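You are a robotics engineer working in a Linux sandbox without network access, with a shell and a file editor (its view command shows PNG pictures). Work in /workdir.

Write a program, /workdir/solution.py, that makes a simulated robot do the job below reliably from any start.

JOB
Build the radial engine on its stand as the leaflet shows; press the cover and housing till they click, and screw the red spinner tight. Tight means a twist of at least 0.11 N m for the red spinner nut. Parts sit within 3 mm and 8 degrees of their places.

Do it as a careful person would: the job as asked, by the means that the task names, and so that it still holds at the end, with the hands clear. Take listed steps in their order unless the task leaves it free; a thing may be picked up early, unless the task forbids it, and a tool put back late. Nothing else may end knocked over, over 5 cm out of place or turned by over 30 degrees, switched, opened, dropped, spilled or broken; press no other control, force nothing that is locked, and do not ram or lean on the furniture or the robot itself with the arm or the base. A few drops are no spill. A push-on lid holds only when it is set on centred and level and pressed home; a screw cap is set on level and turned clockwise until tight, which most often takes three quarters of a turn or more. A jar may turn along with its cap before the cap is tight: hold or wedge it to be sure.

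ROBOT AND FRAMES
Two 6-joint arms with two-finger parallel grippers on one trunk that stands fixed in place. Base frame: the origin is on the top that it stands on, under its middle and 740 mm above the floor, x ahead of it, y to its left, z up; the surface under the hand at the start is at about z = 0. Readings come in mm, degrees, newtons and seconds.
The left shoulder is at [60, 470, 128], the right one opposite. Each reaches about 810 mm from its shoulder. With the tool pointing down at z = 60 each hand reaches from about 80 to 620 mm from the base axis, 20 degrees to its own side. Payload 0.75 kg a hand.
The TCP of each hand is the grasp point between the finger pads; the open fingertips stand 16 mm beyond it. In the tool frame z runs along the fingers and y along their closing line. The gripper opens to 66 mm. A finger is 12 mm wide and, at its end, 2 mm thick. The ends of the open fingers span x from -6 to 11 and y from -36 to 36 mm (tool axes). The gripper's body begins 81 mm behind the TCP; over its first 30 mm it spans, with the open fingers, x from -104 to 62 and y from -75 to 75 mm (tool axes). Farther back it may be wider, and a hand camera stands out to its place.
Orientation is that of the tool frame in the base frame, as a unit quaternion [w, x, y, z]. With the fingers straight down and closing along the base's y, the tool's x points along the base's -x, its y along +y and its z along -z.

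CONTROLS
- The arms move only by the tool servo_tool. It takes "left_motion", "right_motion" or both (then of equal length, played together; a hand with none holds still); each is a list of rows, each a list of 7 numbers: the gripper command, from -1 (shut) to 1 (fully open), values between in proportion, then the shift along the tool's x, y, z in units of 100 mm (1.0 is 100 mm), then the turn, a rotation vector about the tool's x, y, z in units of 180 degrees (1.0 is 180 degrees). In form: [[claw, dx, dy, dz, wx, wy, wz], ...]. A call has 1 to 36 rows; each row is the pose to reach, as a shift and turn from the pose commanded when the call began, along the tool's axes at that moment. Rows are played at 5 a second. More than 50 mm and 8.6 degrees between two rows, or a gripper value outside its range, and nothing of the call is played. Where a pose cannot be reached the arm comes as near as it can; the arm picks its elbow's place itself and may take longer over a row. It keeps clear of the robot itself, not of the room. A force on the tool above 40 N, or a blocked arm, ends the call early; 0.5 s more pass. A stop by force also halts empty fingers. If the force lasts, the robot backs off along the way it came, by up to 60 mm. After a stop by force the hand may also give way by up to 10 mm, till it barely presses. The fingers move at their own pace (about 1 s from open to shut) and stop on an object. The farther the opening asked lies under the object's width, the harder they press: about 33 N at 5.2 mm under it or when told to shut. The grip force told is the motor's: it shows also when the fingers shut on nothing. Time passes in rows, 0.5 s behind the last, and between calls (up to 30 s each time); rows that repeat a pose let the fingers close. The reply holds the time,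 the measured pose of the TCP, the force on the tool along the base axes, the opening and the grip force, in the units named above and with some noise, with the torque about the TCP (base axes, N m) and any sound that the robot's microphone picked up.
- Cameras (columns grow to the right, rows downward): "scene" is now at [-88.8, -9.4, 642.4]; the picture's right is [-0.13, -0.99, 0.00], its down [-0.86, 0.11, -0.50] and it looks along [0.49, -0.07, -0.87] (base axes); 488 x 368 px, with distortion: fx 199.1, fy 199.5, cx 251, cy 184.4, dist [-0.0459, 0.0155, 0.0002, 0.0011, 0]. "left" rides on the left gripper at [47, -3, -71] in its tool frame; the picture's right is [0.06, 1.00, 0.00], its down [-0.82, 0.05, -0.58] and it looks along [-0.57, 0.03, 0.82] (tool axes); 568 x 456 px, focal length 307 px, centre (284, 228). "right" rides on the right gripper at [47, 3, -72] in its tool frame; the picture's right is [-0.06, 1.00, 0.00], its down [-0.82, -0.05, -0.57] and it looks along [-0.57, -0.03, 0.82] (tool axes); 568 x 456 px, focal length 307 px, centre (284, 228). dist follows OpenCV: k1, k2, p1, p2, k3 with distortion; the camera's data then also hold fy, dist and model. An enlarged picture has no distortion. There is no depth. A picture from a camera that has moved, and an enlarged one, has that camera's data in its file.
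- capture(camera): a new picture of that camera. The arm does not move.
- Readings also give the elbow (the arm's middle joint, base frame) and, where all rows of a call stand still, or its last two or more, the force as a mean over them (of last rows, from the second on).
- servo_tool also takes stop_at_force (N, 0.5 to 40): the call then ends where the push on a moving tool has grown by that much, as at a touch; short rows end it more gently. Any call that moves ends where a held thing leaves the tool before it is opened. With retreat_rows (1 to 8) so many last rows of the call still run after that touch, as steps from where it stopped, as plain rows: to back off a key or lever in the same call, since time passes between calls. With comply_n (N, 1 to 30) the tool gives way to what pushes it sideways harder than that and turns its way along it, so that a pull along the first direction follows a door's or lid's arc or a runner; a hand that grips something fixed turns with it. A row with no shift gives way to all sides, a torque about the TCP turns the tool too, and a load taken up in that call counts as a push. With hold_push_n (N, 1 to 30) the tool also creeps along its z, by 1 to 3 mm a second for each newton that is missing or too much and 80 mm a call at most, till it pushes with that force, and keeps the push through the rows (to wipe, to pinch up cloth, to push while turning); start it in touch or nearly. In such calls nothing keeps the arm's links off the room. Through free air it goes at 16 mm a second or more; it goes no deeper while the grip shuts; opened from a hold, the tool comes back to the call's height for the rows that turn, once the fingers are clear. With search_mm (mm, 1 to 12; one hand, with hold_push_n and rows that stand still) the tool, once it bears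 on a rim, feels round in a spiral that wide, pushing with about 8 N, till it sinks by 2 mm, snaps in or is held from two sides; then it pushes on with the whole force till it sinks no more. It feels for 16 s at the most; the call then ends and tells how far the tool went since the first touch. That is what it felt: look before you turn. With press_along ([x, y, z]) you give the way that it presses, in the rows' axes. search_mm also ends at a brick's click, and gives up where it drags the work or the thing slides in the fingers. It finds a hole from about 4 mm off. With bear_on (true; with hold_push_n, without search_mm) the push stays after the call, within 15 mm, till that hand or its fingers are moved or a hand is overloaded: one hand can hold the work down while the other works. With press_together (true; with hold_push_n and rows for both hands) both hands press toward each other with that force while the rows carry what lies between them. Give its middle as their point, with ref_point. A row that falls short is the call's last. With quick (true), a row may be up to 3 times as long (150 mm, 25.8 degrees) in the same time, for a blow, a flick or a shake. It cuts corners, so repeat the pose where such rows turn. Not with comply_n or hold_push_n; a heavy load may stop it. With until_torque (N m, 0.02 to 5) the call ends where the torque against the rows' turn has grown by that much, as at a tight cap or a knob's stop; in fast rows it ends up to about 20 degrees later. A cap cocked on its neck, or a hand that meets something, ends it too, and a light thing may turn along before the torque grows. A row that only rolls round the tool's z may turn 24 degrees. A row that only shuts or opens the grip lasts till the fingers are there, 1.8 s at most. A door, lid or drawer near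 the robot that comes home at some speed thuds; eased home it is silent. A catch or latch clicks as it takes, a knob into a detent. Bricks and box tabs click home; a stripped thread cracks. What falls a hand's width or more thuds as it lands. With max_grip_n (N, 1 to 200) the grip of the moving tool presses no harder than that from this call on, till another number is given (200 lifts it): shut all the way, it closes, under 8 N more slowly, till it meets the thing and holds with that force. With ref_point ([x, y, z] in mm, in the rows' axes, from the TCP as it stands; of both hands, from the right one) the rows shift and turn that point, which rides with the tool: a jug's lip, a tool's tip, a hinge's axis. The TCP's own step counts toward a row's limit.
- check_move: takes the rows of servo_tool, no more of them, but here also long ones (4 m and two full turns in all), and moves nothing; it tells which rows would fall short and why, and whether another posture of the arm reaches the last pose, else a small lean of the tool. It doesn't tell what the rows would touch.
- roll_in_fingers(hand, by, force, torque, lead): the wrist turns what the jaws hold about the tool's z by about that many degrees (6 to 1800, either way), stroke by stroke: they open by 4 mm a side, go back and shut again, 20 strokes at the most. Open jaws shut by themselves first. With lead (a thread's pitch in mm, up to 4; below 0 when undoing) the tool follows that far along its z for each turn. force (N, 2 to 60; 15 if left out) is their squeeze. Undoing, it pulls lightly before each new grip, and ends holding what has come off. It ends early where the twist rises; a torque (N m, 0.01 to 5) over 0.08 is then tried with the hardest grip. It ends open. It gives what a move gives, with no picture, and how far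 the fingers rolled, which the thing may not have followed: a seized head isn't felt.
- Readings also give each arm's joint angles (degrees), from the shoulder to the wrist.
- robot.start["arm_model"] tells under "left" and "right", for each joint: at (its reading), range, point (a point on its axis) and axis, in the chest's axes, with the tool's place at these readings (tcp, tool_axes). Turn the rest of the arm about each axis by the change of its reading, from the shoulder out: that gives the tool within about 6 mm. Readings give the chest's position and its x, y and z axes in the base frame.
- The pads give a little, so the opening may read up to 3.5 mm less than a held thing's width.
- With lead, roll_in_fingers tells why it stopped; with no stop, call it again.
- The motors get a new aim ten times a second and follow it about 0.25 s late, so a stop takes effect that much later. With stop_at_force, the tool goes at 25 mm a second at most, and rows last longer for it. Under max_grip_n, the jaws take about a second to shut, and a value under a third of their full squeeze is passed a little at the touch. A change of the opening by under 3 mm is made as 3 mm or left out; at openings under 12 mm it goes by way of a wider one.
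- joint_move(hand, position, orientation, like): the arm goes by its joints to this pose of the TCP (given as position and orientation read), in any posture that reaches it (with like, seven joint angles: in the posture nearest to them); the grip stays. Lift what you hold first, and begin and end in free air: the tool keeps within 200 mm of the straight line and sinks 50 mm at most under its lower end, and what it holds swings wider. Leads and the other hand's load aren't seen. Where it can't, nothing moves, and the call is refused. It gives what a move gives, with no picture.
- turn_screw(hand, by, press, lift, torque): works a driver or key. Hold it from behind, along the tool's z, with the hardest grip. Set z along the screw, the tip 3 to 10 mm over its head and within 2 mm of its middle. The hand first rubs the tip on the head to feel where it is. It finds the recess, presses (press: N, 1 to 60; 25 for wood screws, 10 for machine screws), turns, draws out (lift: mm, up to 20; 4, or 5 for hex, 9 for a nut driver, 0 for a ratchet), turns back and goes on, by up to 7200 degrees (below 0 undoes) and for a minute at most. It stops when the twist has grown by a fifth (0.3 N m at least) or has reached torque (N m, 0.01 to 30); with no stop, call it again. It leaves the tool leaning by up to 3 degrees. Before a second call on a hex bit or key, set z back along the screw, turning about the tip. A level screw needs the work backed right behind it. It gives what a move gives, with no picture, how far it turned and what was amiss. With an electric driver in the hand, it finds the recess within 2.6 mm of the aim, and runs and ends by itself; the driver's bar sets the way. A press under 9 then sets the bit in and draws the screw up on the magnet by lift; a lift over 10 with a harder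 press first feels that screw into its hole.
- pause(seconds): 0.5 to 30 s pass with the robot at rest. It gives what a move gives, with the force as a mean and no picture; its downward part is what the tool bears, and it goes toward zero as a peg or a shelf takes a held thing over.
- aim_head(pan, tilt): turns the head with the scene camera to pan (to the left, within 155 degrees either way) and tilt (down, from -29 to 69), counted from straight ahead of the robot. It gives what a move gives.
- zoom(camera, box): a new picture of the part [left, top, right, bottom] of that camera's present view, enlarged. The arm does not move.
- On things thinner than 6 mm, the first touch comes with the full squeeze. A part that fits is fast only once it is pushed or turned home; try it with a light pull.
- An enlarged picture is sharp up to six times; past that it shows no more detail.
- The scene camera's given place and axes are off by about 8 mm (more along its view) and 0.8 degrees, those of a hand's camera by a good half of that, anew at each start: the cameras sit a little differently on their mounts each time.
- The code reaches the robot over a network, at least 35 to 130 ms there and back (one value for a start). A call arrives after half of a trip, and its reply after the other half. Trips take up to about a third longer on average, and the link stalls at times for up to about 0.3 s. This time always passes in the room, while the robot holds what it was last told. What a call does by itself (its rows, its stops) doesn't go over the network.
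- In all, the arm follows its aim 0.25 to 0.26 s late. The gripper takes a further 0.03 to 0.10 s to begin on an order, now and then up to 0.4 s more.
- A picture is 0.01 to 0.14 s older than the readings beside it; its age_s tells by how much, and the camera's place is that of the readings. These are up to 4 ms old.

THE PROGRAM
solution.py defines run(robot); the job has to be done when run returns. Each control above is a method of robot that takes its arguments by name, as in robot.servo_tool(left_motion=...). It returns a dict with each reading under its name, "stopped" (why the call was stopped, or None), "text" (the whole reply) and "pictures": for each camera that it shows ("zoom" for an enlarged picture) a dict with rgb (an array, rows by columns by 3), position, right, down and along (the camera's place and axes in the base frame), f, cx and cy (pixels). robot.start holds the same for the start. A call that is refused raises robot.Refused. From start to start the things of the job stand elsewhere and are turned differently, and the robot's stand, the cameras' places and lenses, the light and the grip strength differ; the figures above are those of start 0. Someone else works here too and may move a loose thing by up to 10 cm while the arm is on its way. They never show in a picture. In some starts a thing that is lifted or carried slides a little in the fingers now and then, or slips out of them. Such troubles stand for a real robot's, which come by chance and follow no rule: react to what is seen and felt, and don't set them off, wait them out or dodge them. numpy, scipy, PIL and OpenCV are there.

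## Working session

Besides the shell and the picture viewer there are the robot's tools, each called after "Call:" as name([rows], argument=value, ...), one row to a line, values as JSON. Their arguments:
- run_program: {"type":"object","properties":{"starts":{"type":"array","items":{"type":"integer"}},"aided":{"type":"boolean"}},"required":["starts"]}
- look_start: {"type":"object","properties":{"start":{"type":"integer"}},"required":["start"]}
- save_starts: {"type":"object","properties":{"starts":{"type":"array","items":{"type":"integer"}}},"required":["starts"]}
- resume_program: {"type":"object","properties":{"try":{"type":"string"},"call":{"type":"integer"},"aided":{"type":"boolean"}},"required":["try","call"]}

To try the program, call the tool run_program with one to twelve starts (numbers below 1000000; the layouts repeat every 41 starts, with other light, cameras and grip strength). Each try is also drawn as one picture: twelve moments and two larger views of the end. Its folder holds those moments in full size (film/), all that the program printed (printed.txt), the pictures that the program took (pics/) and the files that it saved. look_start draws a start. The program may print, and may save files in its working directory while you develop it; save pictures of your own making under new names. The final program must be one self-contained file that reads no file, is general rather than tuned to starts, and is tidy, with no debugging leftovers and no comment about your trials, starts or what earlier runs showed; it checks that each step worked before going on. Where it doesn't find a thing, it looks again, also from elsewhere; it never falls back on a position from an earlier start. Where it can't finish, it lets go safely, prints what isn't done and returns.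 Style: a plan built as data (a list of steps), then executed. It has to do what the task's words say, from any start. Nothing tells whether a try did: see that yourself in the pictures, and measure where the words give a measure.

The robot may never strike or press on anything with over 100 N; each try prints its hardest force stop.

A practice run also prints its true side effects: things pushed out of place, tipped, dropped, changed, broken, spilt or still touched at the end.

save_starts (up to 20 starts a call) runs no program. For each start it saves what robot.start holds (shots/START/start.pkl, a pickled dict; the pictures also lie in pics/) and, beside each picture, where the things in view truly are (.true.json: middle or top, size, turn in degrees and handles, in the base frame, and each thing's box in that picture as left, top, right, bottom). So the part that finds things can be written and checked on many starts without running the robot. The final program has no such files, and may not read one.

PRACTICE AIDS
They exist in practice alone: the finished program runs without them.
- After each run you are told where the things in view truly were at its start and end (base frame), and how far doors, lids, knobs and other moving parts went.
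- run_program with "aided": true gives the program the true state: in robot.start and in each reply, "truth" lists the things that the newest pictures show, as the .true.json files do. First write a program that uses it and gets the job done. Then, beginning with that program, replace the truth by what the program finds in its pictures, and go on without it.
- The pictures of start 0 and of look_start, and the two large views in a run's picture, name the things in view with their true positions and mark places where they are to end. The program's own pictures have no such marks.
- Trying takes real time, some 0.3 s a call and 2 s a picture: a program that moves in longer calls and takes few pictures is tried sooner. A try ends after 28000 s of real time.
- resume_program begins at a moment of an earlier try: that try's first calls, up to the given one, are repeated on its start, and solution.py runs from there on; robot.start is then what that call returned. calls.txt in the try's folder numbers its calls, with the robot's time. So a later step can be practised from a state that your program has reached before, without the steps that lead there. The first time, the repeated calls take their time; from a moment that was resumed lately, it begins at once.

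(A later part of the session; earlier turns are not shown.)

```bash
cd /workdir && cat src/b_shapes.py src/c_models.py src/d_match.py
```

```text
# ---------------------------------------------------------------- wire models

class Shape:
    """Triangles that hide things, and edges (two ends and the normals of the two faces that meet there)."""

    def __init__(self, tris, edges):
        self.tris, self.edges = tris, edges

    def __add__(self, other):
        return Shape(np.concatenate([self.tris, other.tris]), np.concatenate([self.edges, other.edges]))

    def __radd__(self, _):
        return self

    def at(self, T):
        edges = self.edges @ T[:3, :3].T
        edges[:, :2] += T[:3, 3]
        return Shape(apply(T, self.tris), edges)

    def around(self, n):
        return sum(self.at(turn('z', 360 / n * k)) for k in range(n))

    def blind(self):
        return Shape(self.tris, self.edges[:0])

    def points(self):
        corners = np.concatenate([self.tris.reshape(-1, 3), self.tris.mean(1)])
        return corners[np.unique(np.round(corners / 4), axis=0, return_index=True)[1]]


NOTHING = Shape(np.zeros((0, 3, 3)), np.zeros((0, 4, 3)))


def loft(rings, caps=True):
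    a = np.array(rings, float)
    b = np.roll(a, -1, 1)
    sides = unit(np.cross(b[1:] - a[:-1], a[1:] - b[:-1]))
    tris = [np.stack([a[:-1], b[:-1], b[1:]], 2), np.stack([a[:-1], b[1:], a[1:]], 2)]
    ends = [sides[0], sides[-1]]
    for k, sign in ((0, -1), (-1, 1)) if caps else ():
        mid = np.broadcast_to(a[k].mean(0), a[k].shape)
        ends[k] = np.broadcast_to(sign * unit(np.cross(a[k] - mid, b[k] - mid).sum(0)), mid.shape)
        tris.append(np.stack([a[k], b[k], mid][::sign], 1))
    faces = np.concatenate([ends[0][None], sides, ends[1][None]])
    edges = [np.stack([a, b, faces[:-1], faces[1:]], 2), np.stack([a[:-1], a[1:], np.roll(sides, 1, 1), sides], 2)]
    return Shape(np.concatenate([t.reshape(-1, 3, 3) for t in tris]),
                 np.concatenate([e.reshape(-1, 4, 3) for e in edges]))


def prism(corners, z0, z1):
    return loft([[(x, y, z) for x, y in corners] for z in (z0, z1)])


def lathe(profile, n=32, caps=True):
    a = np.arange(n) * 2 * np.pi / n
    return loft([np.c_[r * np.cos(a), r * np.sin(a), np.full(n, z)] for r, z in profile], caps)


def rectangle(x0, x1, y0, y1, z):
    return [(x0, y0, z), (x1, y0, z), (x1, y1, z), (x0, y1, z)]


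def box(x0, x1, y0, y1, z0, z1):
    return loft([rectangle(x0, x1, y0, y1, z) for z in (z0, z1)])


def chamfered(x0, x1, y0, y1, z0, z1, c):
    def ring(z, inset, cut):
        l, r, f, b = x0 + inset, x1 - inset, y0 + inset, y1 - inset
        return [(l + cut, f, z), (r - cut, f, z), (r, f + cut, z), (r, b - cut, z),
                (r - cut, b, z), (l + cut, b, z), (l, b - cut, z), (l, f + cut, z)]
    return loft([ring(z0, c, .05), ring(z0 + c, 0, c), ring(z1 - c, 0, c), ring(z1, c, .05)])


def rod(a, b, r):
    d = np.subtract(b, a)
    R = Rotation.align_vectors([d], [[0, 0, 1]])[0].as_matrix()
    return lathe([(r, 0), (r, np.linalg.norm(d))], 12).at(pose(R, a))


def repeated(corners, n):
    """The corners of one sector, repeated all round."""
    flat = np.c_[corners, np.zeros(len(corners))]
    return np.concatenate([apply(turn('z', 360 / n * k), flat)[:, :2] for k in range(n)])


def cog(n, root, tip, wide, narrow, z0, z1):
    return prism(repeated([(root, -wide), (tip, -narrow), (tip, narrow), (root, wide)], n), z0, z1)


def boss_model():
    return loft([rectangle(-h, h, -h, h, z) for h, z in ((9.94, 66.6), (9.94, 72.2), (8.54, 74))])


def stand_model():
    slot = [(33.77, 11.2), (38.27, 11.2), (38.27, 7.95), (44.65, 7.95)]
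    sector = [(x, -y) for x, y in slot[::-1]] + slot + [(41.2, 19.84)]
    case = prism(repeated(sector, 7), 45, 66.6) + lathe([(45.6, 40.9), (45.6, 45)], 48)
    ring = lathe([(82.9 + 3.3 * np.cos(a), 38.2 + 3.3 * np.sin(a)) for a in np.arange(13) * np.pi / 6], 56, False)
    spokes = (box(77, 89, -7.9, 7.9, 36, 44) + rod((20, 0, 23), (77, 0, 36.4), 2.33)).around(7)
    return case + boss_model() + ring + spokes + lathe([(65, 5), (65, 13.9)], 48)


def cylinder_model(finned=True):
    """Its flange is toward -x, its head toward +x."""
    barrel = lathe([(r, x) for r in [7.5 if finned else 10.9] for x in (-15.7, 13.9)], 16).blind()
    if finned:
        barrel += sum(lathe([(10.9, x), (10.9, x + 1.43)], 24) for x in -15.67 + 2.9 * np.arange(10))
    ends = box(-28, -24, -11, 11, 0, 21.6) + box(-24, -15.7, -7.54, 7.54, 2, 19.1)
    ends += chamfered(13.9, 28, -11, 11, 0, 22.1, 1.63)
    valves = sum(chamfered(15.9, 27, 6 * s - 3.43, 6 * s + 3.43, 21.1, 25.1, 1)
                 + rod((-14.2, 3.1 * s, 21.3), (15.9, 6 * s, 23.3), .9) for s in (1, -1))
    return barrel.at(up(11.07) @ turn('y', 90)) + ends + valves


def cover_model():
    """Its pins stand on its x and y axes, square with the socket underneath."""
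    dish = lathe([(45, 0), (45, 7.2), (40.96, 10.8), (35.45, 10.8), (35.45, 15.56), (32.93, 15.56), (32.93, 10.8)], 48)
    sun = cog(16, 9.62, 11.17, 1.28, .55, 10.8, 24.65).at(turn('z', 7.3))
    return dish + sun + lathe([(2.53, 10.8), (2.53, 18.7), (1.43, 20.8)], 14).at(shift(21.5, 0, 0)).around(4)


def gear_model():
    return cog(14, 8, 9.45, 1.22, .62, 0, 12.6) + lathe([(2.8, 12.6), (2.8, 12.62)], 20)


def housing_model():
    return lathe([(39.3, 0), (39.3, 15.4), (32, 22.5), (25, 26.4), (19, 28.6), (12.94, 29.65), (12.94, 41.5),
                  (3.94, 41.5), (3.94, 60.85), (2.95, 62.4)], 48)


def propeller_model():
    def section(x, chord):
        a, outward = np.arange(12) * np.pi / 6, (x - 12) / 102
        flat = np.c_[np.zeros(12), chord * np.cos(a), (2.7 - 1.4 * outward) * np.sin(a)]
        return apply(shift(x, 0, 6.9) @ turn('x', 36 - 26 * outward), flat)
    chords = {12: 6, 25: 8.4, 40: 10.3, 55: 11.9, 70: 11.2, 85: 10.4, 100: 8, 108: 6, 113.5: 2.4}
    blade = loft([section(x, chord) for x, chord in chords.items()])
    return lathe([(12.95, 0), (12.95, 14)]) + lathe([(4.42, 14), (4.42, 14.02)], 20) + blade.around(2)


def spinner_model():
    return lathe([(14, 0), (14, 11.74)]) + lathe([(14, 11.74), (13.06, 16.54), (11, 21.34), (8.34, 26.14), (3.02, 30.94)])


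def fingers(width):
    """Both fingers, in the frame of the fingertips; only the edges near the tips are true to shape."""
    def finger(length):
        return loft([rectangle(-5 - .357 * d, 5 + .196 * d, -.14 + .103 * d, 1.48 + .453 * d, -d) for d in (length, 0)])
    root = finger(80) + box(-40, 16, 9, 80, -80, -48)
    one = (Shape(root.tris, finger(38).edges[finger(38).edges[:, :2, 2].max(1) > -1])).at(shift(0, width / 2, 0))
    mirror = np.array([1, -1, 1])
    return one + Shape(one.tris[:, ::-1] * mirror, one.edges * mirror)


# ---------------------------------------------------------------- fitting models to pictures

POOR, FAIR, GOOD = .4, .5, .64    # shares of an outline that the edges in a picture meet


def sample(image, uv):
    uv = (uv - .5).astype(np.float32)
    return cv2.remap(image, uv[..., 0], uv[..., 1], cv2.INTER_LINEAR, borderMode=cv2.BORDER_REPLICATE)


def hidden(points, tris):
    """Which points (camera frame) lie behind one of the triangles."""
    a, b, c = tris.transpose(1, 0, 2)
    n = np.cross(b - a, c - a)
    depth = (n * a).sum(1)
    a, b, c, n, depth = (x[depth < -1e-6].astype(np.float32) for x in (a, b, c, n, depth))
    walls = [np.cross(u, v).T for u, v in ((a, b), (b, c), (c, a))]
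    near = (points - .25 * unit(points)).astype(np.float32)
    out = np.zeros(len(points), bool)
    for k in range(0, len(points), 64):
        p = near[k:k + 64]
        inside = np.maximum(np.maximum(p @ walls[0], p @ walls[1]), p @ walls[2]) <= 0
        out[k:k + 64] = (inside & (p @ n.T < depth)).any(1)
    return out


class Picture:
    """A picture with its lens and its edges. Poses in here are those of shapes in the camera's frame."""

    def __init__(self, data):
        self.rgb, self.f = data['rgb'], float(data['f'])
        self.centre = np.array([data['cx'], data['cy']], float)
        self.size = np.array(self.rgb.shape[1::-1])
        self.camera = pose(squared_up([data['right'], data['down'], data['along']]), data['position'])
        self.smooth = cv2.GaussianBlur(self.rgb.astype(np.float32), (0, 0), .9)
        self.gx, self.gy = (cv2.Sobel(self.smooth, -1, *d, ksize=3) / 8 for d in ((1, 0), (0, 1)))
        self.power = (self.gx ** 2 + self.gy ** 2).sum(2)
        self.grain = 1.6 * np.sqrt(np.percentile(self.power[::3, ::3], 40))
        self.maps = {}

    def project(self, points):
        return points[..., :2] / points[..., 2:] * self.f + self.centre

    def shows(self, points, margin=3):
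        uv = self.project(points)
        return (points[..., 2] > 15) & ((uv > margin) & (uv < self.size - margin)).all(-1)

    def outline(self, shape, T, cover=None, gap=5.):
        """Points on the edges that can be seen, and the edges' directions (both in the shape's frame)."""
        a, b, n1, n2 = shape.edges.transpose(1, 0, 2)
        view = inv(T)[:3, 3] - (a + b) / 2
        s1, s2 = (n1 * view).sum(1), (n2 * view).sum(1)
        keep = (s1 * s2 < 0) | ((s1 > 0) & ((n1 * n2).sum(1) < .8))
        keep &= (apply(T, a)[:, 2] > 15) & (apply(T, b)[:, 2] > 15)
        a, b = a[keep], b[keep]
        length = np.linalg.norm(self.project(apply(T, a)) - self.project(apply(T, b)), axis=1)
        ends = np.r_[0, np.cumsum(length)]
        along = np.arange(gap / 2, ends[-1], gap)
        k = np.searchsorted(ends, along) - 1
        margin = np.clip(2 / length[k], 0, .5)
        points = a[k] + (b - a)[k] * np.clip((along - ends[k]) / length[k], margin, 1 - margin)[:, None]
        seen = self.shows(apply(T, points))
        tris = apply(T, shape.tris)
        seen[seen] = ~hidden(apply(T, points[seen]), tris if cover is None else np.concatenate([tris, cover.tris]))
        return points[seen], unit(b - a)[k[seen]]

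    def normals(self, T, points, directions):
        uv = self.project(apply(T, points))
        t = unit(self.project(apply(T, points + .1 * directions)) - uv)
        return uv, np.c_[-t[:, 1], t[:, 0]]

    def crossings(self, uv, n, reach):
        """Along each normal: where edges that run the same way cross it, and how clear they are (0 to 1)."""
        steps = np.arange(-reach - 1, reach + 1.1)
        t = np.c_[n[:, 1], -n[:, 0]][:, None]
        at = uv[:, None] + n[:, None] * steps[:, None]
        gx, gy, colour = (sum(sample(g, at + t * k) for k in (-1.5, 0, 1.5)) / 3
                          for g in (self.gx, self.gy, self.smooth))
        across = np.linalg.norm(gx * n[:, None, :1] + gy * n[:, None, 1:], axis=2)
        along = np.linalg.norm(gx * t[..., :1] + gy * t[..., 1:], axis=2)
        l, m, r = across[:, :-2], across[:, 1:-1], across[:, 2:]
        peak = (m > l) & (m >= r) & (along[:, 1:-1] < .6 * m)
        where = steps[1:-1] + np.where(peak, .5 * (l - r) / np.minimum(l - 2 * m + r, -1e-6), 0)
        return where, peak * m ** 2 / (m ** 2 + (self.grain + .015 * colour[:, 1:-1].mean(2)) ** 2)

    def nearness(self, blur):
        """For eight directions, how much more of such an edge lies near each pixel than round about."""
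        if blur not in self.maps:
            clear = self.power / (self.power + (1.5 * self.grain + .03 * self.smooth.mean(2)) ** 2)
            c = (self.gx ** 2 - self.gy ** 2).sum(2) / (self.power + 1e-6)
            s = 2 * (self.gx * self.gy).sum(2) / (self.power + 1e-6)
            maps = []
            for a in np.arange(8) * np.pi / 4:
                m = np.clip(2 * clear * (c * np.cos(a) + s * np.sin(a) - .5), 0, 1).astype(np.float32)
                m = cv2.GaussianBlur(cv2.dilate(m, np.ones((blur, blur))), (0, 0), .5 * blur)
                maps.append(m - .5 * cv2.blur(m, (6 * blur + 9,) * 2))
            self.maps[blur] = np.array(maps)
        return self.maps[blur]

    def directions(self, T, points, directions):
        uv, n = self.normals(T, points, directions)
        return uv.astype(int), np.round(np.arctan2(n[:, 1], n[:, 0]) * 8 / np.pi).astype(int) % 8

    def slide(self, shape, T, radius, cover=None, blur=3, gap=4.):
        """Slides the outline over the picture by up to radius pixels; gives the best score and its pose."""
        points, directions = self.outline(shape, T, cover, gap)
        if len(points) < 12:
            return -1., T
        uv, ways = self.directions(T, points, directions)
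        r = int(radius)
        low, high = uv.min(0) - r, uv.max(0) + r + 1
        inner = self.nearness(blur)[:, max(low[1], 0):high[1], max(low[0], 0):high[0]]
        maps = np.pad(inner, [(0, 0)] + [(max(-low[k], 0), max(high[k] - self.size[k], 0)) for k in (1, 0)])
        score = sum(maps[k, v:v + 2 * r + 1, u:u + 2 * r + 1] for k, (u, v) in zip(ways, uv - uv.min(0)))
        dv, du = np.array(np.unravel_index(score.argmax(), score.shape)) - r
        mid = apply(T, points.mean(0))
        moved = mid + np.array([du, dv, 0]) * mid[2] / self.f
        return float(score.max()) / len(points), twist(np.r_[0, 0, 0, np.degrees(np.cross(unit(mid), unit(moved)))]) @ T

    def sweep(self, shape, T, angles, radius, cover=None, blur=3):
        """Slides the outline in each of these headings; gives the best score and its pose."""
        return max((self.slide(shape, T @ turn('z', a), radius, cover, blur) for a in angles), key=first)

    def search(self, shape, T, spread, cover=None, blurs=(9, 9, 5, 5, 3, 3), count=1200, seed=0):
        """Tries a cloud of poses round T and draws it in on those that match best; gives the score and pose."""
        rng = np.random.default_rng(seed)
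        spread = np.array(spread, float)
        cloud = rng.normal(size=(count, 6)) * spread
        best, top = np.zeros(6), -1.
        for k, blur in enumerate(blurs):
            if k % 2 == 0:
                points, directions = self.outline(shape, T @ twist(best), cover)
                if len(points) < 12:
                    return -1., T
                some = rng.permutation(len(points))[:260]
                points, ways = points[some], self.directions(T @ twist(best), points[some], directions[some])[1]
            R = T[:3, :3] @ Rotation.from_rotvec(cloud[:, 3:], degrees=True).as_matrix()
            uv = self.project(points @ R.transpose(0, 2, 1) + apply(T, cloud[:, None, :3]))
            u, v = np.clip(uv, 0, self.size - 1).astype(int).transpose(2, 0, 1)
            score = self.nearness(blur)[ways, v, u].mean(1) - .004 * ((cloud / spread) ** 2).sum(1)
            elite = cloud[np.argsort(-score)[:count // 30]]
            best, top = elite[0], score.max()
            a, b, c = elite[rng.integers(len(elite), size=(3, count))]
            cloud = a + (b - c) * rng.uniform(.1, .7, (count, 1)) + .02 * spread * rng.normal(size=(count, 6))
            cloud[:len(elite)] = elite
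        return float(top), T @ twist(best)


def refine(pictures, shape, T, spread, cover=None, prior=None, reaches=(5, 3, 2)):
    """Draws the outline onto the pictures' edges; gives the share of it that is met, and the pose."""
    prior = T if prior is None else prior
    weight = np.diag(1 / np.square(np.array(spread, float)))
    met = []
    for reach in reaches:
        found = []
        for picture in pictures:
            points, directions = picture.outline(shape, T, cover)
            if len(points) > 3:
                r = max(2, int(reach * np.sqrt(picture.f / pictures[0].f)))
                uv, n = picture.normals(T, points, directions)
                found.append((picture, points, uv, n, r, *picture.crossings(uv, n, r)))
        if not found:
            return 0., T
        for step in range(5):
            H, g, met = weight.copy(), -weight @ untwist(inv(prior) @ T), []
            for picture, points, uv, n, r, where, clear in found:
                at = apply(T, points)
                miss = where - ((picture.project(at) - uv) * n).sum(1)[:, None]
                sigma = max(.7, .6 * r * .7 ** step)
                w = clear * np.exp(-.5 * (miss / sigma) ** 2)
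                w /= (w.sum(1, keepdims=True) + .3) * (1 + sigma) ** 2
                d = np.c_[n, -(n * at[:, :2]).sum(1) / at[:, 2]] * picture.f / at[:, 2:] @ T[:3, :3]
                J = np.c_[d, np.radians(np.cross(points, d))]
                H += J.T @ (J * w.sum(1)[:, None])
                g += J.T @ (w * miss).sum(1)
                met.append((clear * (np.abs(miss) < 1.3)).max(1))
            T = T @ twist(np.linalg.solve(H, g))
    return float(np.concatenate(met).mean()), T


def match(pictures, shape, T, spread, give, cover=None, tries=6):
    """Searches round T, ever more widely, until the outline is well met; gives the best share and its pose."""
    found = [refine(pictures, shape, T, give, cover)]
    for k in range(tries):
        start = T @ twist(np.random.default_rng(k).normal(size=6) * spread * (k > 1))
        rough = pictures[-(k % 2)].search(shape, start, np.multiply(spread, 1 + k // 2 / 2), cover, seed=k)[1]
        found.append(refine(pictures, shape, rough, give, cover))
        if max(fit[0] for fit in found) > GOOD:
            break
    return max(found, key=first)
```

```bash
cd /workdir && cat src/f_parts.py src/g_survey.py dev/common.py dev/x_yaw.py dev/x_res.py dev/sumlog.py dev/ed.py
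```

```text
# ---------------------------------------------------------------- the parts and the ways to hold them

BOARD = 5.
STAND = stand_model()
COPPER = (-.8, .47, .43)
BACKDROP = np.array([(170 + .65 * z, y, z) for z in range(20, 280, 20) for y in range(-270, 280, 20)])
LEAFLET = box(190, 360, -230, 300, 0, 1).blind()


@dataclass(eq=False)
class Kind:
    name: str
    tint: tuple     # its brightness, redness and yellowness against the board's (logarithms)
    shape: Shape
    plain: Shape    # the same without its fine detail
    seats: list     # its places, in the stand's frame
    ways: int       # in how many headings it fits a place
    depth: float    # how far it slides down into its place
    slack: float    # how far off its place it still finds its way in
    hold: tuple     # where the fingertips go
    width: float
    headings: range
    tilts: tuple = (-26, -18, -10, 0, 10, 18, 26)
    key: tuple = (0, 0, 0)    # the point of it that has to find the way in
    proud: float = 0    # how far it stands proud until it is pressed home

    def __post_init__(self):
        self.points = self.shape.points()
        self.height, self.radius = self.points[:, 2].max(), np.hypot(*self.points[:, :2].T).max()
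        self.middle = np.array([0, 0, self.height / 2])
        self.rock = np.degrees(2 / np.abs(self.points[:, 1::-1]).max(0))
        self.turns = np.array([turn('z', 360 / self.ways * k) for k in range(self.ways)])
        self.grasps = np.array([turn('z', way) @ shift(*self.hold) @ turn('y', tilt) @ DOWN
                                for way in self.headings for tilt in self.tilts])


def circle(n, radius, z):
    return [turn('z', 360 / n * k) @ shift(radius, 0, z) for k in range(n)]


CYLINDER = Kind('cylinder', (-1.4, -.02, -.09), cylinder_model(), cylinder_model(False), circle(7, 62, 45), 1, 21.6, .35,
                (3, 0, 5), 21.8, range(0, 360, 180), key=(-26, 0, 0))
COVER = Kind('cover', (-.72, -.05, -.1), cover_model(), cover_model(), [up(67.4)], 4, 6.6, .7,
             (0, 0, 14.5), 22.3, range(45, 360, 90), proud=1.2)
GEAR = Kind('gear', (-.8, .25, 1.05), gear_model(), lathe([(9.2, 0), (9.2, 12.6)], 16), circle(4, 21.8, 79), 24, 9.2, .7,
            (0, 0, 5.5), 18.9, range(0, 360, 15))
HOUSING = Kind('housing', (-.85, -.3, -.35), housing_model(), housing_model(), [up(79.2)], 12, 3.8, .45,
               (0, 0, 33), 25.9, range(0, 360, 30), proud=1.2)
PROPELLER = Kind('propeller', (-.65, .35, .35), propeller_model(), propeller_model(), [up(120.7) @ turn('z', 90)], 2, 21, .7,
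                 (0, 0, 4), 26, range(0, 360, 180))
SPINNER = Kind('spinner', (-1.3, .97, .07), spinner_model(), spinner_model(), [up(134.7)], 12, 7, .5,
               (TIPS[0, 3], 0, 3), 28, range(0, 360, 30), tilts=(0,))
KINDS = [CYLINDER, COVER, GEAR, HOUSING, PROPELLER, SPINNER]


@dataclass(eq=False)
class Part:
    kind: Kind
    pose: np.ndarray

    def points(self):
        return apply(self.pose, self.kind.points)

    def seen_from(self, camera):
        return self.kind.shape.at(inv(camera) @ self.pose)

    def middle(self):
        return apply(self.pose, self.kind.middle)

    def grasps(self):
        return self.pose @ turn('z', -heading(self.pose) * (self.kind.ways > 4)) @ self.kind.grasps


def clearance(T, points, width, opening):
    """For poses of the fingertips: about how far the nearest of the points keeps from the gripper."""
    T = np.asarray(T, np.float32)
    offset = points - T[..., :3, 3].reshape(-1, 3).mean(0)
    near = (np.hypot(*offset[:, :2].T) < np.where(offset[:, 2] > 15, 200, 65)) & (offset[:, 2] > -14)
    points = np.r_[points[near], [[0, 0, -999]]].astype(np.float32)
    x, y, z = np.moveaxis((points - T[..., None, :3, 3]) @ T[..., :3, :3], -1, 0)
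    y = np.abs(y)
    solids = [(x - 5 + .2 * z, .36 * z - 5 - x, y - opening / 2 - 1.5 + .46 * z, width / 2 - y, z),
              (x - 20, -28 - x, y - opening / 2 - 45, width / 2 - y, z + 42),
              (x - 68, -x, y - 30, z + 70),
              (x - 60, -108 - x, y - 76, z + 95)]
    return np.min([np.max(sides, 0).min(-1) for sides in solids], 0)


def shortfall(room, wanted):
    return (np.clip(wanted - room, 0, 14) / 1.5) ** 2


def off_the_board(T, opening):
    """Draws poses of the fingertips back until both fingers keep above the board."""
    lowest = T[..., 2, 3] - 5 * np.abs(T[..., 2, 0]) - (opening / 2 + 1.5) * np.abs(T[..., 2, 1])
    T = T.copy()
    T[..., :3, 3] += T[..., :3, 2] * (np.maximum(BOARD + 1.5 - lowest, 0) / T[..., 2, 2])[..., None]
    return T


# ---------------------------------------------------------------- finding things with the scene camera

def panorama(robot, tilt):
    """The bench in one sharp picture, pieced together from enlarged ones."""
    robot.aim_head(pan=0, tilt=tilt)
    whole = robot.capture(camera='scene')['pictures']['scene']
    f, cx, cy, canvas = 880, 830, 290, np.zeros((700, 1660, 3), np.uint8)
    size, half = np.array(whole['rgb'].shape[1::-1]), whole['f'] * np.array([.29, .22])
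    for u, v in [(u, v) for u in (-.72, .72, -.24, .24) for v in (-.145, .27)]:
        centre = np.clip([whole['cx'] + whole['f'] * u, whole['cy'] + whole['f'] * v], half + .1, size - half - .1)
        tile = robot.zoom(camera='scene', box=np.r_[centre - half, centre + half].tolist())['pictures']['zoom']
        k = f / tile['f']
        move = np.array([[k, 0, cx - .5 - k * (tile['cx'] - .5)], [0, k, cy - .5 - k * (tile['cy'] - .5)]])
        cv2.warpAffine(tile['rgb'], move, canvas.shape[1::-1], canvas, cv2.INTER_LINEAR, cv2.BORDER_TRANSPARENT)
    return Picture({**whole, 'rgb': canvas, 'f': f, 'cx': cx, 'cy': cy})


GRID = 2.    # mm a pixel in the views from above
SPOTS = np.stack(np.meshgrid(np.arange(30, 650, GRID), np.arange(-560, 580, GRID), indexing='ij'), -1)


def silhouette(tris, size):
    image = np.zeros(size[::-1], np.uint8)
    for corners in np.clip(tris * 4 - 2, -2e4, 2e4).astype(np.int32):
        cv2.fillConvexPoly(image, corners, 1, shift=2)
    return image


def grown(image, pixels):
    return cv2.dilate(image, cv2.getStructuringElement(cv2.MORPH_ELLIPSE, (2 * pixels + 1,) * 2))


def likeness(picture, tint, z, cover):
    """The bench at a height, as if seen from above: how like a tint it is, where nothing known covers it."""
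    points = apply(inv(picture.camera), np.dstack([SPOTS, np.full(SPOTS.shape[:2], z)]))
    uv, colours = picture.project(points), picture.smooth[::4, ::4].reshape(-1, 3)
    colours = colours[colours.max(1) <= max(250, np.median(colours.max(1)))]
    white = np.median(colours[colours.min(1) >= np.percentile(colours.min(1), 85)], 0)
    r, g, b = np.moveaxis(np.log((sample(picture.smooth, uv) + 8) / (white + 8)), -1, 0)
    off = (np.dstack([g, r - g, g - b]) - tint) / ([.25, .06, .09] + .2 * np.abs(tint))
    covered = grown(silhouette(picture.project(cover.tris[(cover.tris[..., 2] > 5).all(1)]), picture.size), 2)
    return (np.exp(-.5 * (off ** 2).sum(2)) * picture.shows(points) * (1 - sample(covered, uv))).astype(np.float32)


def patches(like, shape, headings):
    """Where the shape's footprint stands out most in a map of likeness: the contrast and the pose, best first."""
    n, maps = int(np.abs(shape.tris[..., :2]).max() / GRID) + 12, []
    for angle in headings:
        foot = silhouette(apply(turn('z', angle), shape.tris)[..., 1::-1] / GRID + n + .5, (2 * n + 1,) * 2)
        rim = grown(foot, 8) - grown(foot, 4)
        maps.append(cv2.filter2D(like, -1, foot / foot.sum() - rim / rim.sum(), borderType=cv2.BORDER_REPLICATE))
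    best = np.max(maps, 0)
    for i, j in sorted(np.argwhere((best == grown(best, 8)) & (best > .15)).tolist(), key=lambda ij: -best[tuple(ij)]):
        yield best[i, j], shift(*SPOTS[i, j], BOARD) @ turn('z', headings[np.argmax([m[i, j] for m in maps])])


def find_stand(picture):
    """The pose of the stand in the camera's frame, found by its copper ring."""
    ring = lathe([(79, 0), (87, 0)], caps=False)
    for _, T in islice(patches(likeness(picture, COPPER, 40, NOTHING), ring, [0]), 3):
        rough = picture.sweep(STAND, inv(picture.camera) @ levelled(T, 0), range(-26, 26, 3), 12)[1]
        share, seen = match([picture], STAND, rough, (2, 2, 5, 1, 1, 2), (20, 20, 20, 2, 2, 9))
        if share > FAIR:
            return max(seen @ circle(7, 0, 0), key=lambda T: picture.slide(boss_model(), T, 1, blur=1, gap=1)[0])
    raise Trouble('the stand is not in sight')


def find_parts(picture, kind, cover):
    """The loose parts of a kind that a picture shows by their tint and their outline, the surest first."""
    world, candidates, found = inv(picture.camera), [], []
    like = likeness(picture, kind.tint, BOARD + min(kind.height, 30) / 2, cover)
    angles = {1: (-10, 0, 10, 170, 180, 190), 2: range(-8, 9, 2), 4: range(0, 90, 8)}.get(kind.ways, [0])
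    for contrast, T in islice(patches(like, kind.shape, range(0, 180, 10) if kind.ways < 4 else [0]), 24):
        score, seen = picture.sweep(kind.plain, world @ T, angles, 8 * picture.f / (world @ T)[2, 3], cover)
        seen = picture.camera @ seen
        ray = seen[:3, 3] - picture.camera[:3, 3]
        if score > .28 and contrast * score > .115:
            candidates.append((-contrast * score, levelled(shift(*ray * (BOARD - seen[2, 3]) / ray[2]) @ seen, BOARD)))
    for _, T in sorted(candidates, key=first):
        if all(np.linalg.norm(part.points() - T[:3, 3], axis=1).min() > 8 for part in found):
            found.append(Part(kind, T))
    return found


import pickle,time,os,sys,functools,json,builtins,traceback
np.set_printoptions(precision=2,suppress=True,linewidth=200)
CALLS=[0]; LAST={}; CLOCK=[0.]; QUIET=['detect','verify','find_parts']; LOG=[]
def log(*a):
    if not LOG: LOG.append(open('log.txt','w'))
    builtins.print(f'[{CALLS[0]}]',*a,file=LOG[0],flush=True)
def print(*a):
    log(*a)
    if not str(a[0]).startswith('  '): builtins.print(f'[{CALLS[0]}]',*a)
def draw(pic,shape,T,cover=None,scale=1,col=(0,255,0),im=None,gamma=.7):
    if im is None:
        im=cv2.resize(pic.rgb,None,fx=scale,fy=scale,interpolation=cv2.INTER_CUBIC); im=(255*(im/255.)**gamma).astype(np.uint8)
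    if shape is None: return im
    P,D=pic.outline(shape,T,cover,gap=5/scale)
    for u in pic.project(apply(T,P))*scale: cv2.circle(im,(int(u[0]*8-4),int(u[1]*8-4)),4,col,-1,cv2.LINE_AA,3)
    return im
def _name(shape):
    for k in KINDS:
        if shape is k.shape: return k.name
    return 'stand'
_match=match
def match(pictures,shape,T,spread,give,cover=None,*a,**k):
    share,T1=_match(pictures,shape,T,spread,give,cover,*a,**k)
    who=sys._getframe(1).f_code.co_name
    if who=='sight': who=sys._getframe(2).f_code.co_name
    if who not in QUIET and pictures[0].size[0]<1000:
        log(f'      {who} {_name(shape)} {share:.2f}')
        if LAST.get('pic') is not pictures[0]: LAST.update(pic=pictures[0],ims=[draw(p,None,None) for p in pictures],n=0)
        for p,im in zip(pictures,LAST['ims']): draw(p,shape,T1,cover,1,((0,255,0),(255,0,255),(0,255,255))[LAST['n']%3],im)
        LAST['n']+=1; cv2.imwrite(f'd{CALLS[0]:04d}.jpg',np.hstack([cv2.resize(i,tuple(pictures[0].size)) for i in LAST['ims']])[:,:,::-1],[1,80])
    return share,T1
class Spy:
    def __init__(s,robot): s.r=robot; s.start=robot.start; s.Refused=robot.Refused; s.truth=robot.start.get('truth')
    def __getattr__(s,n):
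        def call(**k):
            CALLS[0]+=1
            try: rep=getattr(s.r,n)(**k)
            except s.Refused as e:
                log('REFUSED',n,e); raise
            CLOCK[0]=rep.get('t',CLOCK[0])
            if rep.get('truth') and n=='capture': s.truth=rep['truth']
            odd=[l for l in rep['text'].split('\n') if l and not l.startswith(('left_','right_','chest','head','t:','left joints','right joints'))] if n not in('capture','zoom') else []
            if odd: log(f'   {n} SAYS',odd)
            return rep
        return call
def trace(cls,name,fmt=None):
    f=getattr(cls,name)
    @functools.wraps(f)
    def g(self,*a,**k):
        r=f(self,*a,**k); fmt(self,a,r); return r
    setattr(cls,name,g)
    for i,st in enumerate(PLAN):
        if st[1] is f: PLAN[i]=(st[0],g,*st[2:])
def force(arm): return np.array(arm.reply[arm.side+'_contact_force'])
trace(Arm,'grip',lambda arm,a,r: log('   grip',a,arm.width))
trace(Arm,'push',lambda arm,a,r: log('   push',a,arm.tips()[:3,3],force(arm)))
trace(Arm,'roll',lambda arm,a,r: log('   roll',a,r,arm.q[5].round(1),arm.torque,arm.tips()[2,3].round(1)))
trace(Arm,'sink',lambda arm,a,r: log('   sink',np.round(a,1),force(arm),'load z',arm.carried()[2,3].round(1) if arm.load else ''))
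trace(Job,'home_in',lambda j,a,r: log('   home_in',untwist(inv(a[1])@a[0].tips()),force(a[0])))
trace(Job,'choose',lambda j,a,r: log('  CHOOSE',a[0].name,untwist(r[0].pose),'seat',round(float(heading(r[1]))),j.arms[r[2][0]].side,'grasp',a[0].headings[r[2][1]//len(a[0].tilts)],a[0].tilts[r[2][1]%len(a[0].tilts)]))
trace(Job,'see_load',lambda j,a,r: log('   held',untwist(inv(a[0].load.pose)@DOWN),a[0].width))
def _rel(j,arm,seat):
    k=arm.load.kind; return untwist(inv(j.stand@seat@shift(*k.key))@arm.carried()@shift(*k.key))
trace(Job,'see_both',lambda j,a,r: log('   both: stand',untwist(j.stand),'rel',_rel(j,*a)))
trace(Job,'line_up',lambda j,a,r: log('   lined up',_rel(j,a[0],inv(j.stand)@a[1])))
trace(Job,'see_seat',lambda j,a,r: log('   seat',None if r is None else untwist(inv(a[2])@r)))
trace(Job,'see_propeller',lambda j,a,r: log('   propeller',r))
trace(Job,'put_down',lambda j,a,r: print('put down',j.loose[-1].kind.name,untwist(j.loose[-1].pose)))
def _arm(j,s): return j.arms[s=='right']
trace(Job,'calibrate',lambda j,a,r: log('   calibrated',a,_arm(j,a[0]).bias,_arm(j,a[0]).base,untwist(_arm(j,a[0]).mount@inv(_arm(j,a[0]).rough_mount))))
_panorama=panorama
def panorama(robot,*a):
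    p=_panorama(robot,*a); cv2.imwrite(f'pan{CALLS[0]:04d}.png',p.rgb[:,:,::-1])
    json.dump(dict(f=p.f,cx=p.centre[0],cy=p.centre[1],position=p.camera[:3,3].tolist(),right=p.camera[:3,0].tolist(),down=p.camera[:3,1].tolist(),along=p.camera[:3,2].tolist(),truth=robot.truth),open(f'pan{CALLS[0]:04d}.json','w'))
    return p
NAMES={'finned cylinder':CYLINDER,'planet gear':GEAR,'crankcase cover':COVER,'blue gear housing':HOUSING,'wooden propeller':PROPELLER,'red spinner nut':SPINNER}
def true_parts(truth):
    out=[]
    for t in truth:
        if t['name'] in NAMES:
            k=NAMES[t['name']]; out.append(Part(k,shift(*t['centre'])@turn('z',t['yaw'])@up(-t['size'][2]/2)))
    return out
def _found(j,a,r):
    T=true_parts(j.robot.truth or []); off=np.r_[j.stand[:2,3]-[370.3,15.1]]
    log('   found',{k.name:j.missing(k) for k in KINDS if j.missing(k)} or 'all','stand',untwist(j.stand))
    if j.fitted or len(j.loose)<15:
        for p in j.loose: log('      ',p.kind.name,untwist(p.pose).round(0))
        for t in j.robot.truth or []:
            if t['name'] in NAMES and (t['centre'][2]<40 or t['tilt']>5): log('       true',t['name'],t['centre'],t['size'],t['yaw'],'tilt',t['tilt'])
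trace(Job,'collect',_found)
def _flat(p): return p and (p.kind.name,p.pose)
def _part(x): return x and Part({k.name:k for k in KINDS}[x[0]],x[1])
def save(job,step):
    st={k:v for k,v in job.__dict__.items() if k not in('robot','arms','busy','loose','fitted','engine','engine_points','doubted','aimed_at','tilts')}
    arms=[{**{k:v for k,v in a.__dict__.items() if k not in('robot','reply')},'load':_flat(a.load)} for a in job.arms]
    pickle.dump((st,arms,[a.side for a in job.busy],[_flat(p) for p in job.loose],[_flat(p) for p in job.fitted],CALLS[0],step),open(f's_{CALLS[0]}.pkl','wb'))
def load(robot,path):
    st,arms,busy,loose,fitted,CALLS[0],step=pickle.load(open(path,'rb')); job=Job.__new__(Job); job.__dict__.update(st); job.robot=robot; job.arms=[]
    for d in arms:
        a=Arm.__new__(Arm); a.__dict__.update(d); a.robot=robot; a.reply=robot.start; a.load=_part(a.load); job.arms.append(a)
    job.busy=[_arm(job,s) for s in busy]; job.loose=[_part(x) for x in loose]; job.fitted=[_part(x) for x in fitted]
    job.doubted=[]; job.aimed_at=None; job.tilts=cycle((56,52,60)); job.remodel(); return job,step
_succeeds=succeeds; T0=time.time(); RESUME=None; STOP=None
class Halt(Exception): pass
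def succeeds(job,action,*a):
    name=next((st[0] for st in PLAN if st[1] is action and tuple(st[2:])==a),action.__name__)
    if name==STOP: raise Halt
    save(job,name); log('STEP',name,'t',CLOCK[0],'real',round(time.time()-T0))
    r=_succeeds(job,action,*a)
    if not r: print('failed:',name)
    return r
_run=run; _Job=Job
def run(robot):
    robot=Spy(robot)
    if RESUME:
        job,step=load(robot,RESUME); names=[st[0] for st in PLAN]
        if step in names: del PLAN[:names.index(step)]
        _Job.__init__=lambda s,r: s.__dict__.update(job.__dict__)
    try: _run(robot)
    except Halt: pass
    except Exception: log(traceback.format_exc()); raise
    print('end t',CLOCK[0],'real',round(time.time()-T0))
def _yaws(robot):
    t=robot.capture(camera='left').get('truth') or []
    d={x['name'].split()[-1]:(x['yaw'],x['centre'][2]) for x in t if any(w in x['name'] for w in('spinner','housing','propeller','cover'))}
    rel=(d['nut'][0]-d['housing'][0])%360 if 'nut' in d and 'housing' in d else None
    log('      YAWS',d,'nut-housing',rel)
_roll=Arm.roll
def roll(arm,angle,pace,**k):
    r=_roll(arm,angle,pace,**k)
    if angle>0: _yaws(arm.robot)
    return r
Arm.roll=roll
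trace(Job,'see_propeller',lambda j,a,r: _yaws(j.robot))
RESUME='/workdir/runs/036_start86/s_680.pkl'
import sys,re
for d in sys.argv[1:]:
    L=open(f'/workdir/runs/{d}/log.txt').read().split('\n'); out=[]; low={}
    for l in L:
        m=re.match(r'\[(\d+)\] STEP (.*) t ',l)
        if m: out.append([m[2],int(m[1]),0,'']); continue
        if 'lined up' in l: out[-1][2]+=1
        if 'CHOOSE' in l: out[-1][3]=re.search(r'(left|right) grasp \d+ (-?\d+)',l); out[-1][3]=out[-1][3][1][0]+out[-1][3][2]
        m=re.match(r'\[(\d+)\] +(\w+) (\w+) (0\.\d+)$',l)
        if m: low.setdefault(m[2]+' '+m[3],[]).append((float(m[4]),int(m[1])))
    print(d,' '.join(f"{''.join(w[:3] for w in o[0].split() if w not in('fit','the','on','set','put','its','till','it','and'))[:7]}:{o[3]}x{o[2]}" for o in out if o[2]))
    print('   low:',', '.join(f'{k} {min(v)[0]}@{min(v)[1]}' for k,v in low.items() if min(v)[0]<.58))
    says=[re.sub(r'\s+',' ',l)[:150] for l in L if 'SAYS' in l and 'snap' not in l and 'pressed' not in l]
    print('   says:',len(says),*says[:4],sep='\n      ')
def sub(path, *pairs):
    path='/workdir/'+path; s=open(path).read()
    for a,b in zip(pairs[::2],pairs[1::2]):
        assert s.count(a)==1,(path,a,s.count(a))
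        s=s.replace(a,b)
    open(path,'w').write(s)
def between(path,a,b,new):
    path='/workdir/'+path; s=open(path).read(); assert s.count(a)==1,(a,s.count(a)); i=s.index(a); j=s.index(b,i+1) if b else len(s)
    open(path,'w').write(s[:i]+new+s[j:])
```

```bash
cd /workdir && for d in runs/040_start*; do echo "== $d"; grep -n "pop" $d/log.txt | cut -c1-160; done; ls runs/040_start140 | head -20; du -sh runs; df -h . | tail -1
```

```text
== runs/040_start123
462:[706]    servo_tool SAYS ['heard: pop']
== runs/040_start124
599:[818]    joint_move SAYS ['heard: pop, pop']
== runs/040_start125
519:[774]    servo_tool SAYS ['heard: pop']
== runs/040_start126
== runs/040_start127
== runs/040_start131
== runs/040_start132
== runs/040_start137
389:[583]    servo_tool SAYS ['heard: pop']
== runs/040_start138
== runs/040_start139
== runs/040_start140
829:[1198]    servo_tool SAYS ['heard: pop']
888:[1265]    servo_tool SAYS ['heard: pop']
== runs/040_start142
395:[594]    servo_tool SAYS ['heard: pop, pop']
calls.txt
d0019.jpg
d0021.jpg
d0023.jpg
d0025.jpg
d0027.jpg
d0029.jpg
d0036.jpg
d0038.jpg
d0040.jpg
d0042.jpg
d0044.jpg
d0046.jpg
d0049.jpg
d0059.jpg
d0066.jpg
d0072.jpg
d0078.jpg
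d0081.jpg
d0091.jpg
6.3G	runs
/dev/vda        252G  7.7G   74G  10% /
```

```bash
cd /workdir && awk '/STEP start the spinner/,/STEP set the propeller straight/' runs/040_start142/log.txt | cut -c1-200 | head -120
```

```text
[541] STEP start the spinner on its thread t 625.7 real 1529
[541]   CHOOSE spinner [ 301.   -110.95    5.      0.      0.     -0.02] seat 0 right grasp 30 0
[545]       locate spinner 0.89
[545]   CHOOSE spinner [ 302.75 -110.66    6.42    0.25   -0.19    8.07] seat 0 right grasp 30 0
[549]    home_in [ 0.59  0.11 -0.82 -0.15  0.03 -0.16] [0.3 1.1 2.9]
[551]    grip (0,) 26.4
[555]       see_load spinner 0.80
[555]    held [ 3.7   1.36  3.22 -0.1  -0.42 21.12] 26.4
[558]    home_in [ 0.18 -0.    1.02 -0.17  0.15 -0.12] [0.4 1.8 4.1]
[559]    sink [8.5] [-3.5 -5.8  5.4] load z 5.9
[561]    grip (36.4,) 36.4
[563] put down spinner [247.    14.02   5.     0.     0.    -0.44]
[563]   CHOOSE spinner [247.    14.02   5.     0.     0.    -0.44] seat 0 left grasp 0 0
[568]       locate spinner 0.91
[568]   CHOOSE spinner [246.78  15.06   5.06   0.29  -0.5   -0.4 ] seat 0 left grasp 0 0
[572]    home_in [ 0.51  0.04  0.66 -0.02 -0.04 -0.  ] [ 0.5 -1.9  3.1]
[574]    grip (0,) 26.9
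[578]       see_load spinner 0.76
[578]    held [ 4.7   0.14  2.91  0.26 -0.34  0.89] 26.9
[582]    home_in [ 0.3  -0.24  1.07  0.25  0.03  0.35] [ 0.6 -1.8  3.4]
[584]       see_load spinner 0.65
[584]    held [ 4.62  0.11  2.87  0.29 -0.21  0.51] 26.9
[584]       see_engine stand 0.72
[584]    both: stand [376.9   12.94   0.11  -0.13  -0.1   -0.66] rel [-0.38  0.66 17.26  0.12  0.08  0.12]
[592]    lined up [-0.31 -0.25  0.88 -0.3   0.15 -0.15]
[593]    sink [4.9] [  6.3 -10.8  11.3] load z 140.1
[594]    servo_tool SAYS ['heard: pop, pop']
[594]    roll (np.float64(306.4769562192281), 10) True -159.6 0.19 141.8
[595]       YAWS {'propeller': (-92.0, 127.0), 'cover': (1.0, 80.0), 'housing': (104.0, 110.0), 'nut': (176.0, 155.0)} nut-housing 72.0
[597]       see_load spinner 0.53
[597]    held [ 5.23 -0.01  2.14 -0.15  0.03  0.67] 25.9
[597]       see_engine stand 0.72
[597]    both: stand [376.19  13.84  -0.35   0.1    0.43  -0.39] rel [-0.04 -0.42  5.34  0.57 -0.39 53.51]
[599]    servo_tool SAYS ['heard: snap']
[599]    grip (35.9,) 35.9
[603]       see_engine stand 0.72
[603]       see_seat spinner 0.71
[603]    seat [-0.07 -0.25  5.53  0.29 -0.2  -1.83]
[603] STEP screw the spinner tight t 714.3 real 1784
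[605]       see_engine stand 0.83
[607]    home_in [ 0.16 -0.45  0.51 -0.   -0.06  0.06] [ 1.2 -1.8  3.4]
[610]       see_engine stand 0.67
[610]       see_seat spinner 0.70
[610]    seat [-0.34 -0.27  0.63  0.86 -0.42 -0.43]
[611]    grip (48,) 47.9
[612]    servo_tool SAYS ['heard: snap']
[612]    roll (np.float64(-104.7458737347428), 22) True -50.4 -0.1 130.8
[613]    roll (np.float64(-105.19550358548011), 22) True 54.9 -0.08 128.2
[614]    roll (np.float64(-105.09319463606748), 22) True 160.1 -0.1 131.7
[616]    home_in [ 0.15 -0.38 -0.46 -0.15  0.25  0.02] [ 0.6 -2.3  3.9]
[617]    grip (0,) 26.0
[618]    roll (np.float64(320.1834594418882), 12) True -159.5 0.13 140.4
[619]       YAWS {'propeller': (31.0, 127.0), 'cover': (1.0, 80.0), 'housing': (104.0, 110.0), 'nut': (-143.0, 154.0)} nut-housing 113.0
[621]    grip (48,) 47.9
[623]       see_engine stand 0.51
[623]       see_seat spinner 0.70
[623]    seat [-0.25 -0.25  0.75  0.52 -0.47 -2.45]
[624]    grip (48,) 47.9
[625]    roll (np.float64(-106.52351335613677), 22) True -53.9 -0.07 136.6
[626]    roll (np.float64(-106.97426441374951), 22) True 53.4 -0.1 131.9
[627]    roll (np.float64(-106.6337985929371), 22) True 160.2 -0.12 130.6
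[629]    home_in [ 0.38  0.09  0.47  0.14 -0.08 -0.13] [ 1.9 -2.3  3.8]
[630]    grip (0,) 26.0
[631]    roll (np.float64(320.46140864379805), 12) True -159.6 0.11 135.0
[632]       YAWS {'propeller': (40.0, 127.0), 'cover': (1.0, 80.0), 'housing': (104.0, 110.0), 'nut': (-105.0, 153.0)} nut-housing 151.0
[634]    grip (48,) 47.7
[636]       see_engine stand 0.54
[636]       see_seat spinner 0.69
[636]    seat [-0.22 -0.29 -0.21  0.53 -0.48 -3.72]
[637]    grip (48,) 47.7
[638]    roll (np.float64(-106.59375468232606), 22) True -53.9 -0.08 128.9
[639]    roll (np.float64(-106.95097502700047), 22) True 53.0 -0.07 125.4
[640]    roll (np.float64(-106.98311968314508), 22) True 160.0 -0.08 130.8
[642]    home_in [-0.03  0.46 -0.23 -0.   -0.14  0.07] [ 1.1 -2.7  3.2]
[643]    grip (0,) 26.3
[644]    roll (np.float64(320.0375372446075), 12) True -159.7 0.14 134.3
[645]       YAWS {'propeller': (-144.0, 127.0), 'cover': (1.0, 80.0), 'housing': (104.0, 110.0), 'nut': (-68.0, 152.0)} nut-housing 188.0
[647]    grip (48,) 48.0
[649]       see_engine stand 0.51
[649]       see_seat spinner 0.71
[649]    seat [-0.15 -0.35 -0.    0.55 -0.45 -1.03]
[650]    grip (48,) 48.0
[651]    roll (np.float64(-106.63392548994106), 22) True -53.9 -0.09 131.1
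[652]    roll (np.float64(-106.9566263152822), 22) True 52.8 -0.07 129.7
[653]    roll (np.float64(-107.21177989000115), 22) True 160.5 -0.1 128.9
[655]    home_in [-0.31 -0.74  0.23 -0.15 -0.05 -0.25] [ 1.4 -1.5  3.8]
[656]    grip (0,) 26.4
[657]    roll (np.float64(320.59952701907844), 12) True -159.5 0.1 134.9
[658]       YAWS {'propeller': (42.0, 127.0), 'cover': (1.0, 80.0), 'housing': (104.0, 110.0), 'nut': (-30.0, 151.0)} nut-housing 226.0
[660]    grip (48,) 48.2
[662]       see_engine stand 0.56
[662]       see_seat spinner 0.67
[662]    seat [-0.15 -0.49 -0.45  0.65 -0.42  1.6 ]
[663]    grip (48,) 48.2
[664]    roll (np.float64(-106.59476677284233), 22) True -54.2 -0.11 124.1
[665]    roll (np.float64(-107.10401348181104), 22) True 53.0 -0.06 130.3
[666]    roll (np.float64(-106.95865587972423), 22) True 160.0 -0.1 131.5
[668]    home_in [ 0.4   0.19 -0.76 -0.18  0.14  0.06] [ 0.7 -1.   4.4]
[669]    grip (0,) 26.9
[670]    push (9,) [377.74  10.4  134.55] [  6.1 -11.   13.9]
[671]    roll (25, 3.2) True 135.1 0.13 134.4
[672]       YAWS {'propeller': (-147.0, 127.0), 'cover': (1.0, 80.0), 'housing': (104.0, 110.0), 'nut': (-46.0, 151.0)} nut-housing 210.0
[673]    roll (25, 3.2) True 110.1 0.11 134.3
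[674]       YAWS {'propeller': (-147.0, 127.0), 'cover': (1.0, 80.0), 'housing': (104.0, 110.0), 'nut': (-71.0, 151.0)} nut-housing 185.0
[675]    roll (25, 3.2) True 85.3 0.13 134.0
[676]       YAWS {'propeller': (-147.0, 127.0), 'cover': (1.0, 80.0), 'housing': (104.0, 110.0), 'nut': (-96.0, 151.0)} nut-housing 160.0
[677]    roll (25, 3.2) True 60.2 0.12 133.9
[678]       YAWS {'propeller': (-147.0, 127.0), 'cover': (1.0, 80.0), 'housing': (104.0, 110.0), 'nut': (-121.0, 150.0)} nut-housing 135.0
[679]    roll (25, 3.2) True 35.1 0.12 133.7
[680]       YAWS {'propeller': (-147.0, 127.0), 'cover': (1.0, 80.0), 'housing': (104.0, 110.0), 'nut': (-147.0, 150.0)} nut-housing 109.0
[681]    roll (25, 3.2) True 10.1 0.12 133.5
[682]       YAWS {'propeller': (-147.0, 127.0), 'cover': (1.0, 80.0), 'housing': (104.0, 110.0), 'nut': (-172.0, 150.0)} nut-housing 84.0
[683]    roll (25, 3.2) True -15.0 0.15 133.4
[684]       YAWS {'propeller': (-147.0, 127.0), 'cover': (1.0, 80.0), 'housing': (104.0, 110.0), 'nut': (163.0, 150.0)} nut-housing 59.0
[685]    roll (25, 3.2) True -39.9 0.14 133.2
[686]       YAWS {'propeller': (-147.0, 127.0), 'cover': (1.0, 80.0), 'housing': (104.0, 110.0), 'nut': (138.0, 150.0)} nut-housing 34.0
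[687]    roll (25, 3.2) True -64.9 0.1 133.1
[688]       YAWS {'propeller': (-147.0, 127.0), 'cover': (1.0, 80.0), 'housing': (104.0, 110.0), 'nut': (113.0, 150.0)} nut-housing 9.0
[689]    roll (25, 3.2) True -89.8 0.06 132.8
[690]       YAWS {'propeller': (-147.0, 127.0), 'cover': (1.0, 80.0), 'housing': (104.0, 110.0), 'nut': (88.0, 150.0)} nut-housing 344.0
```

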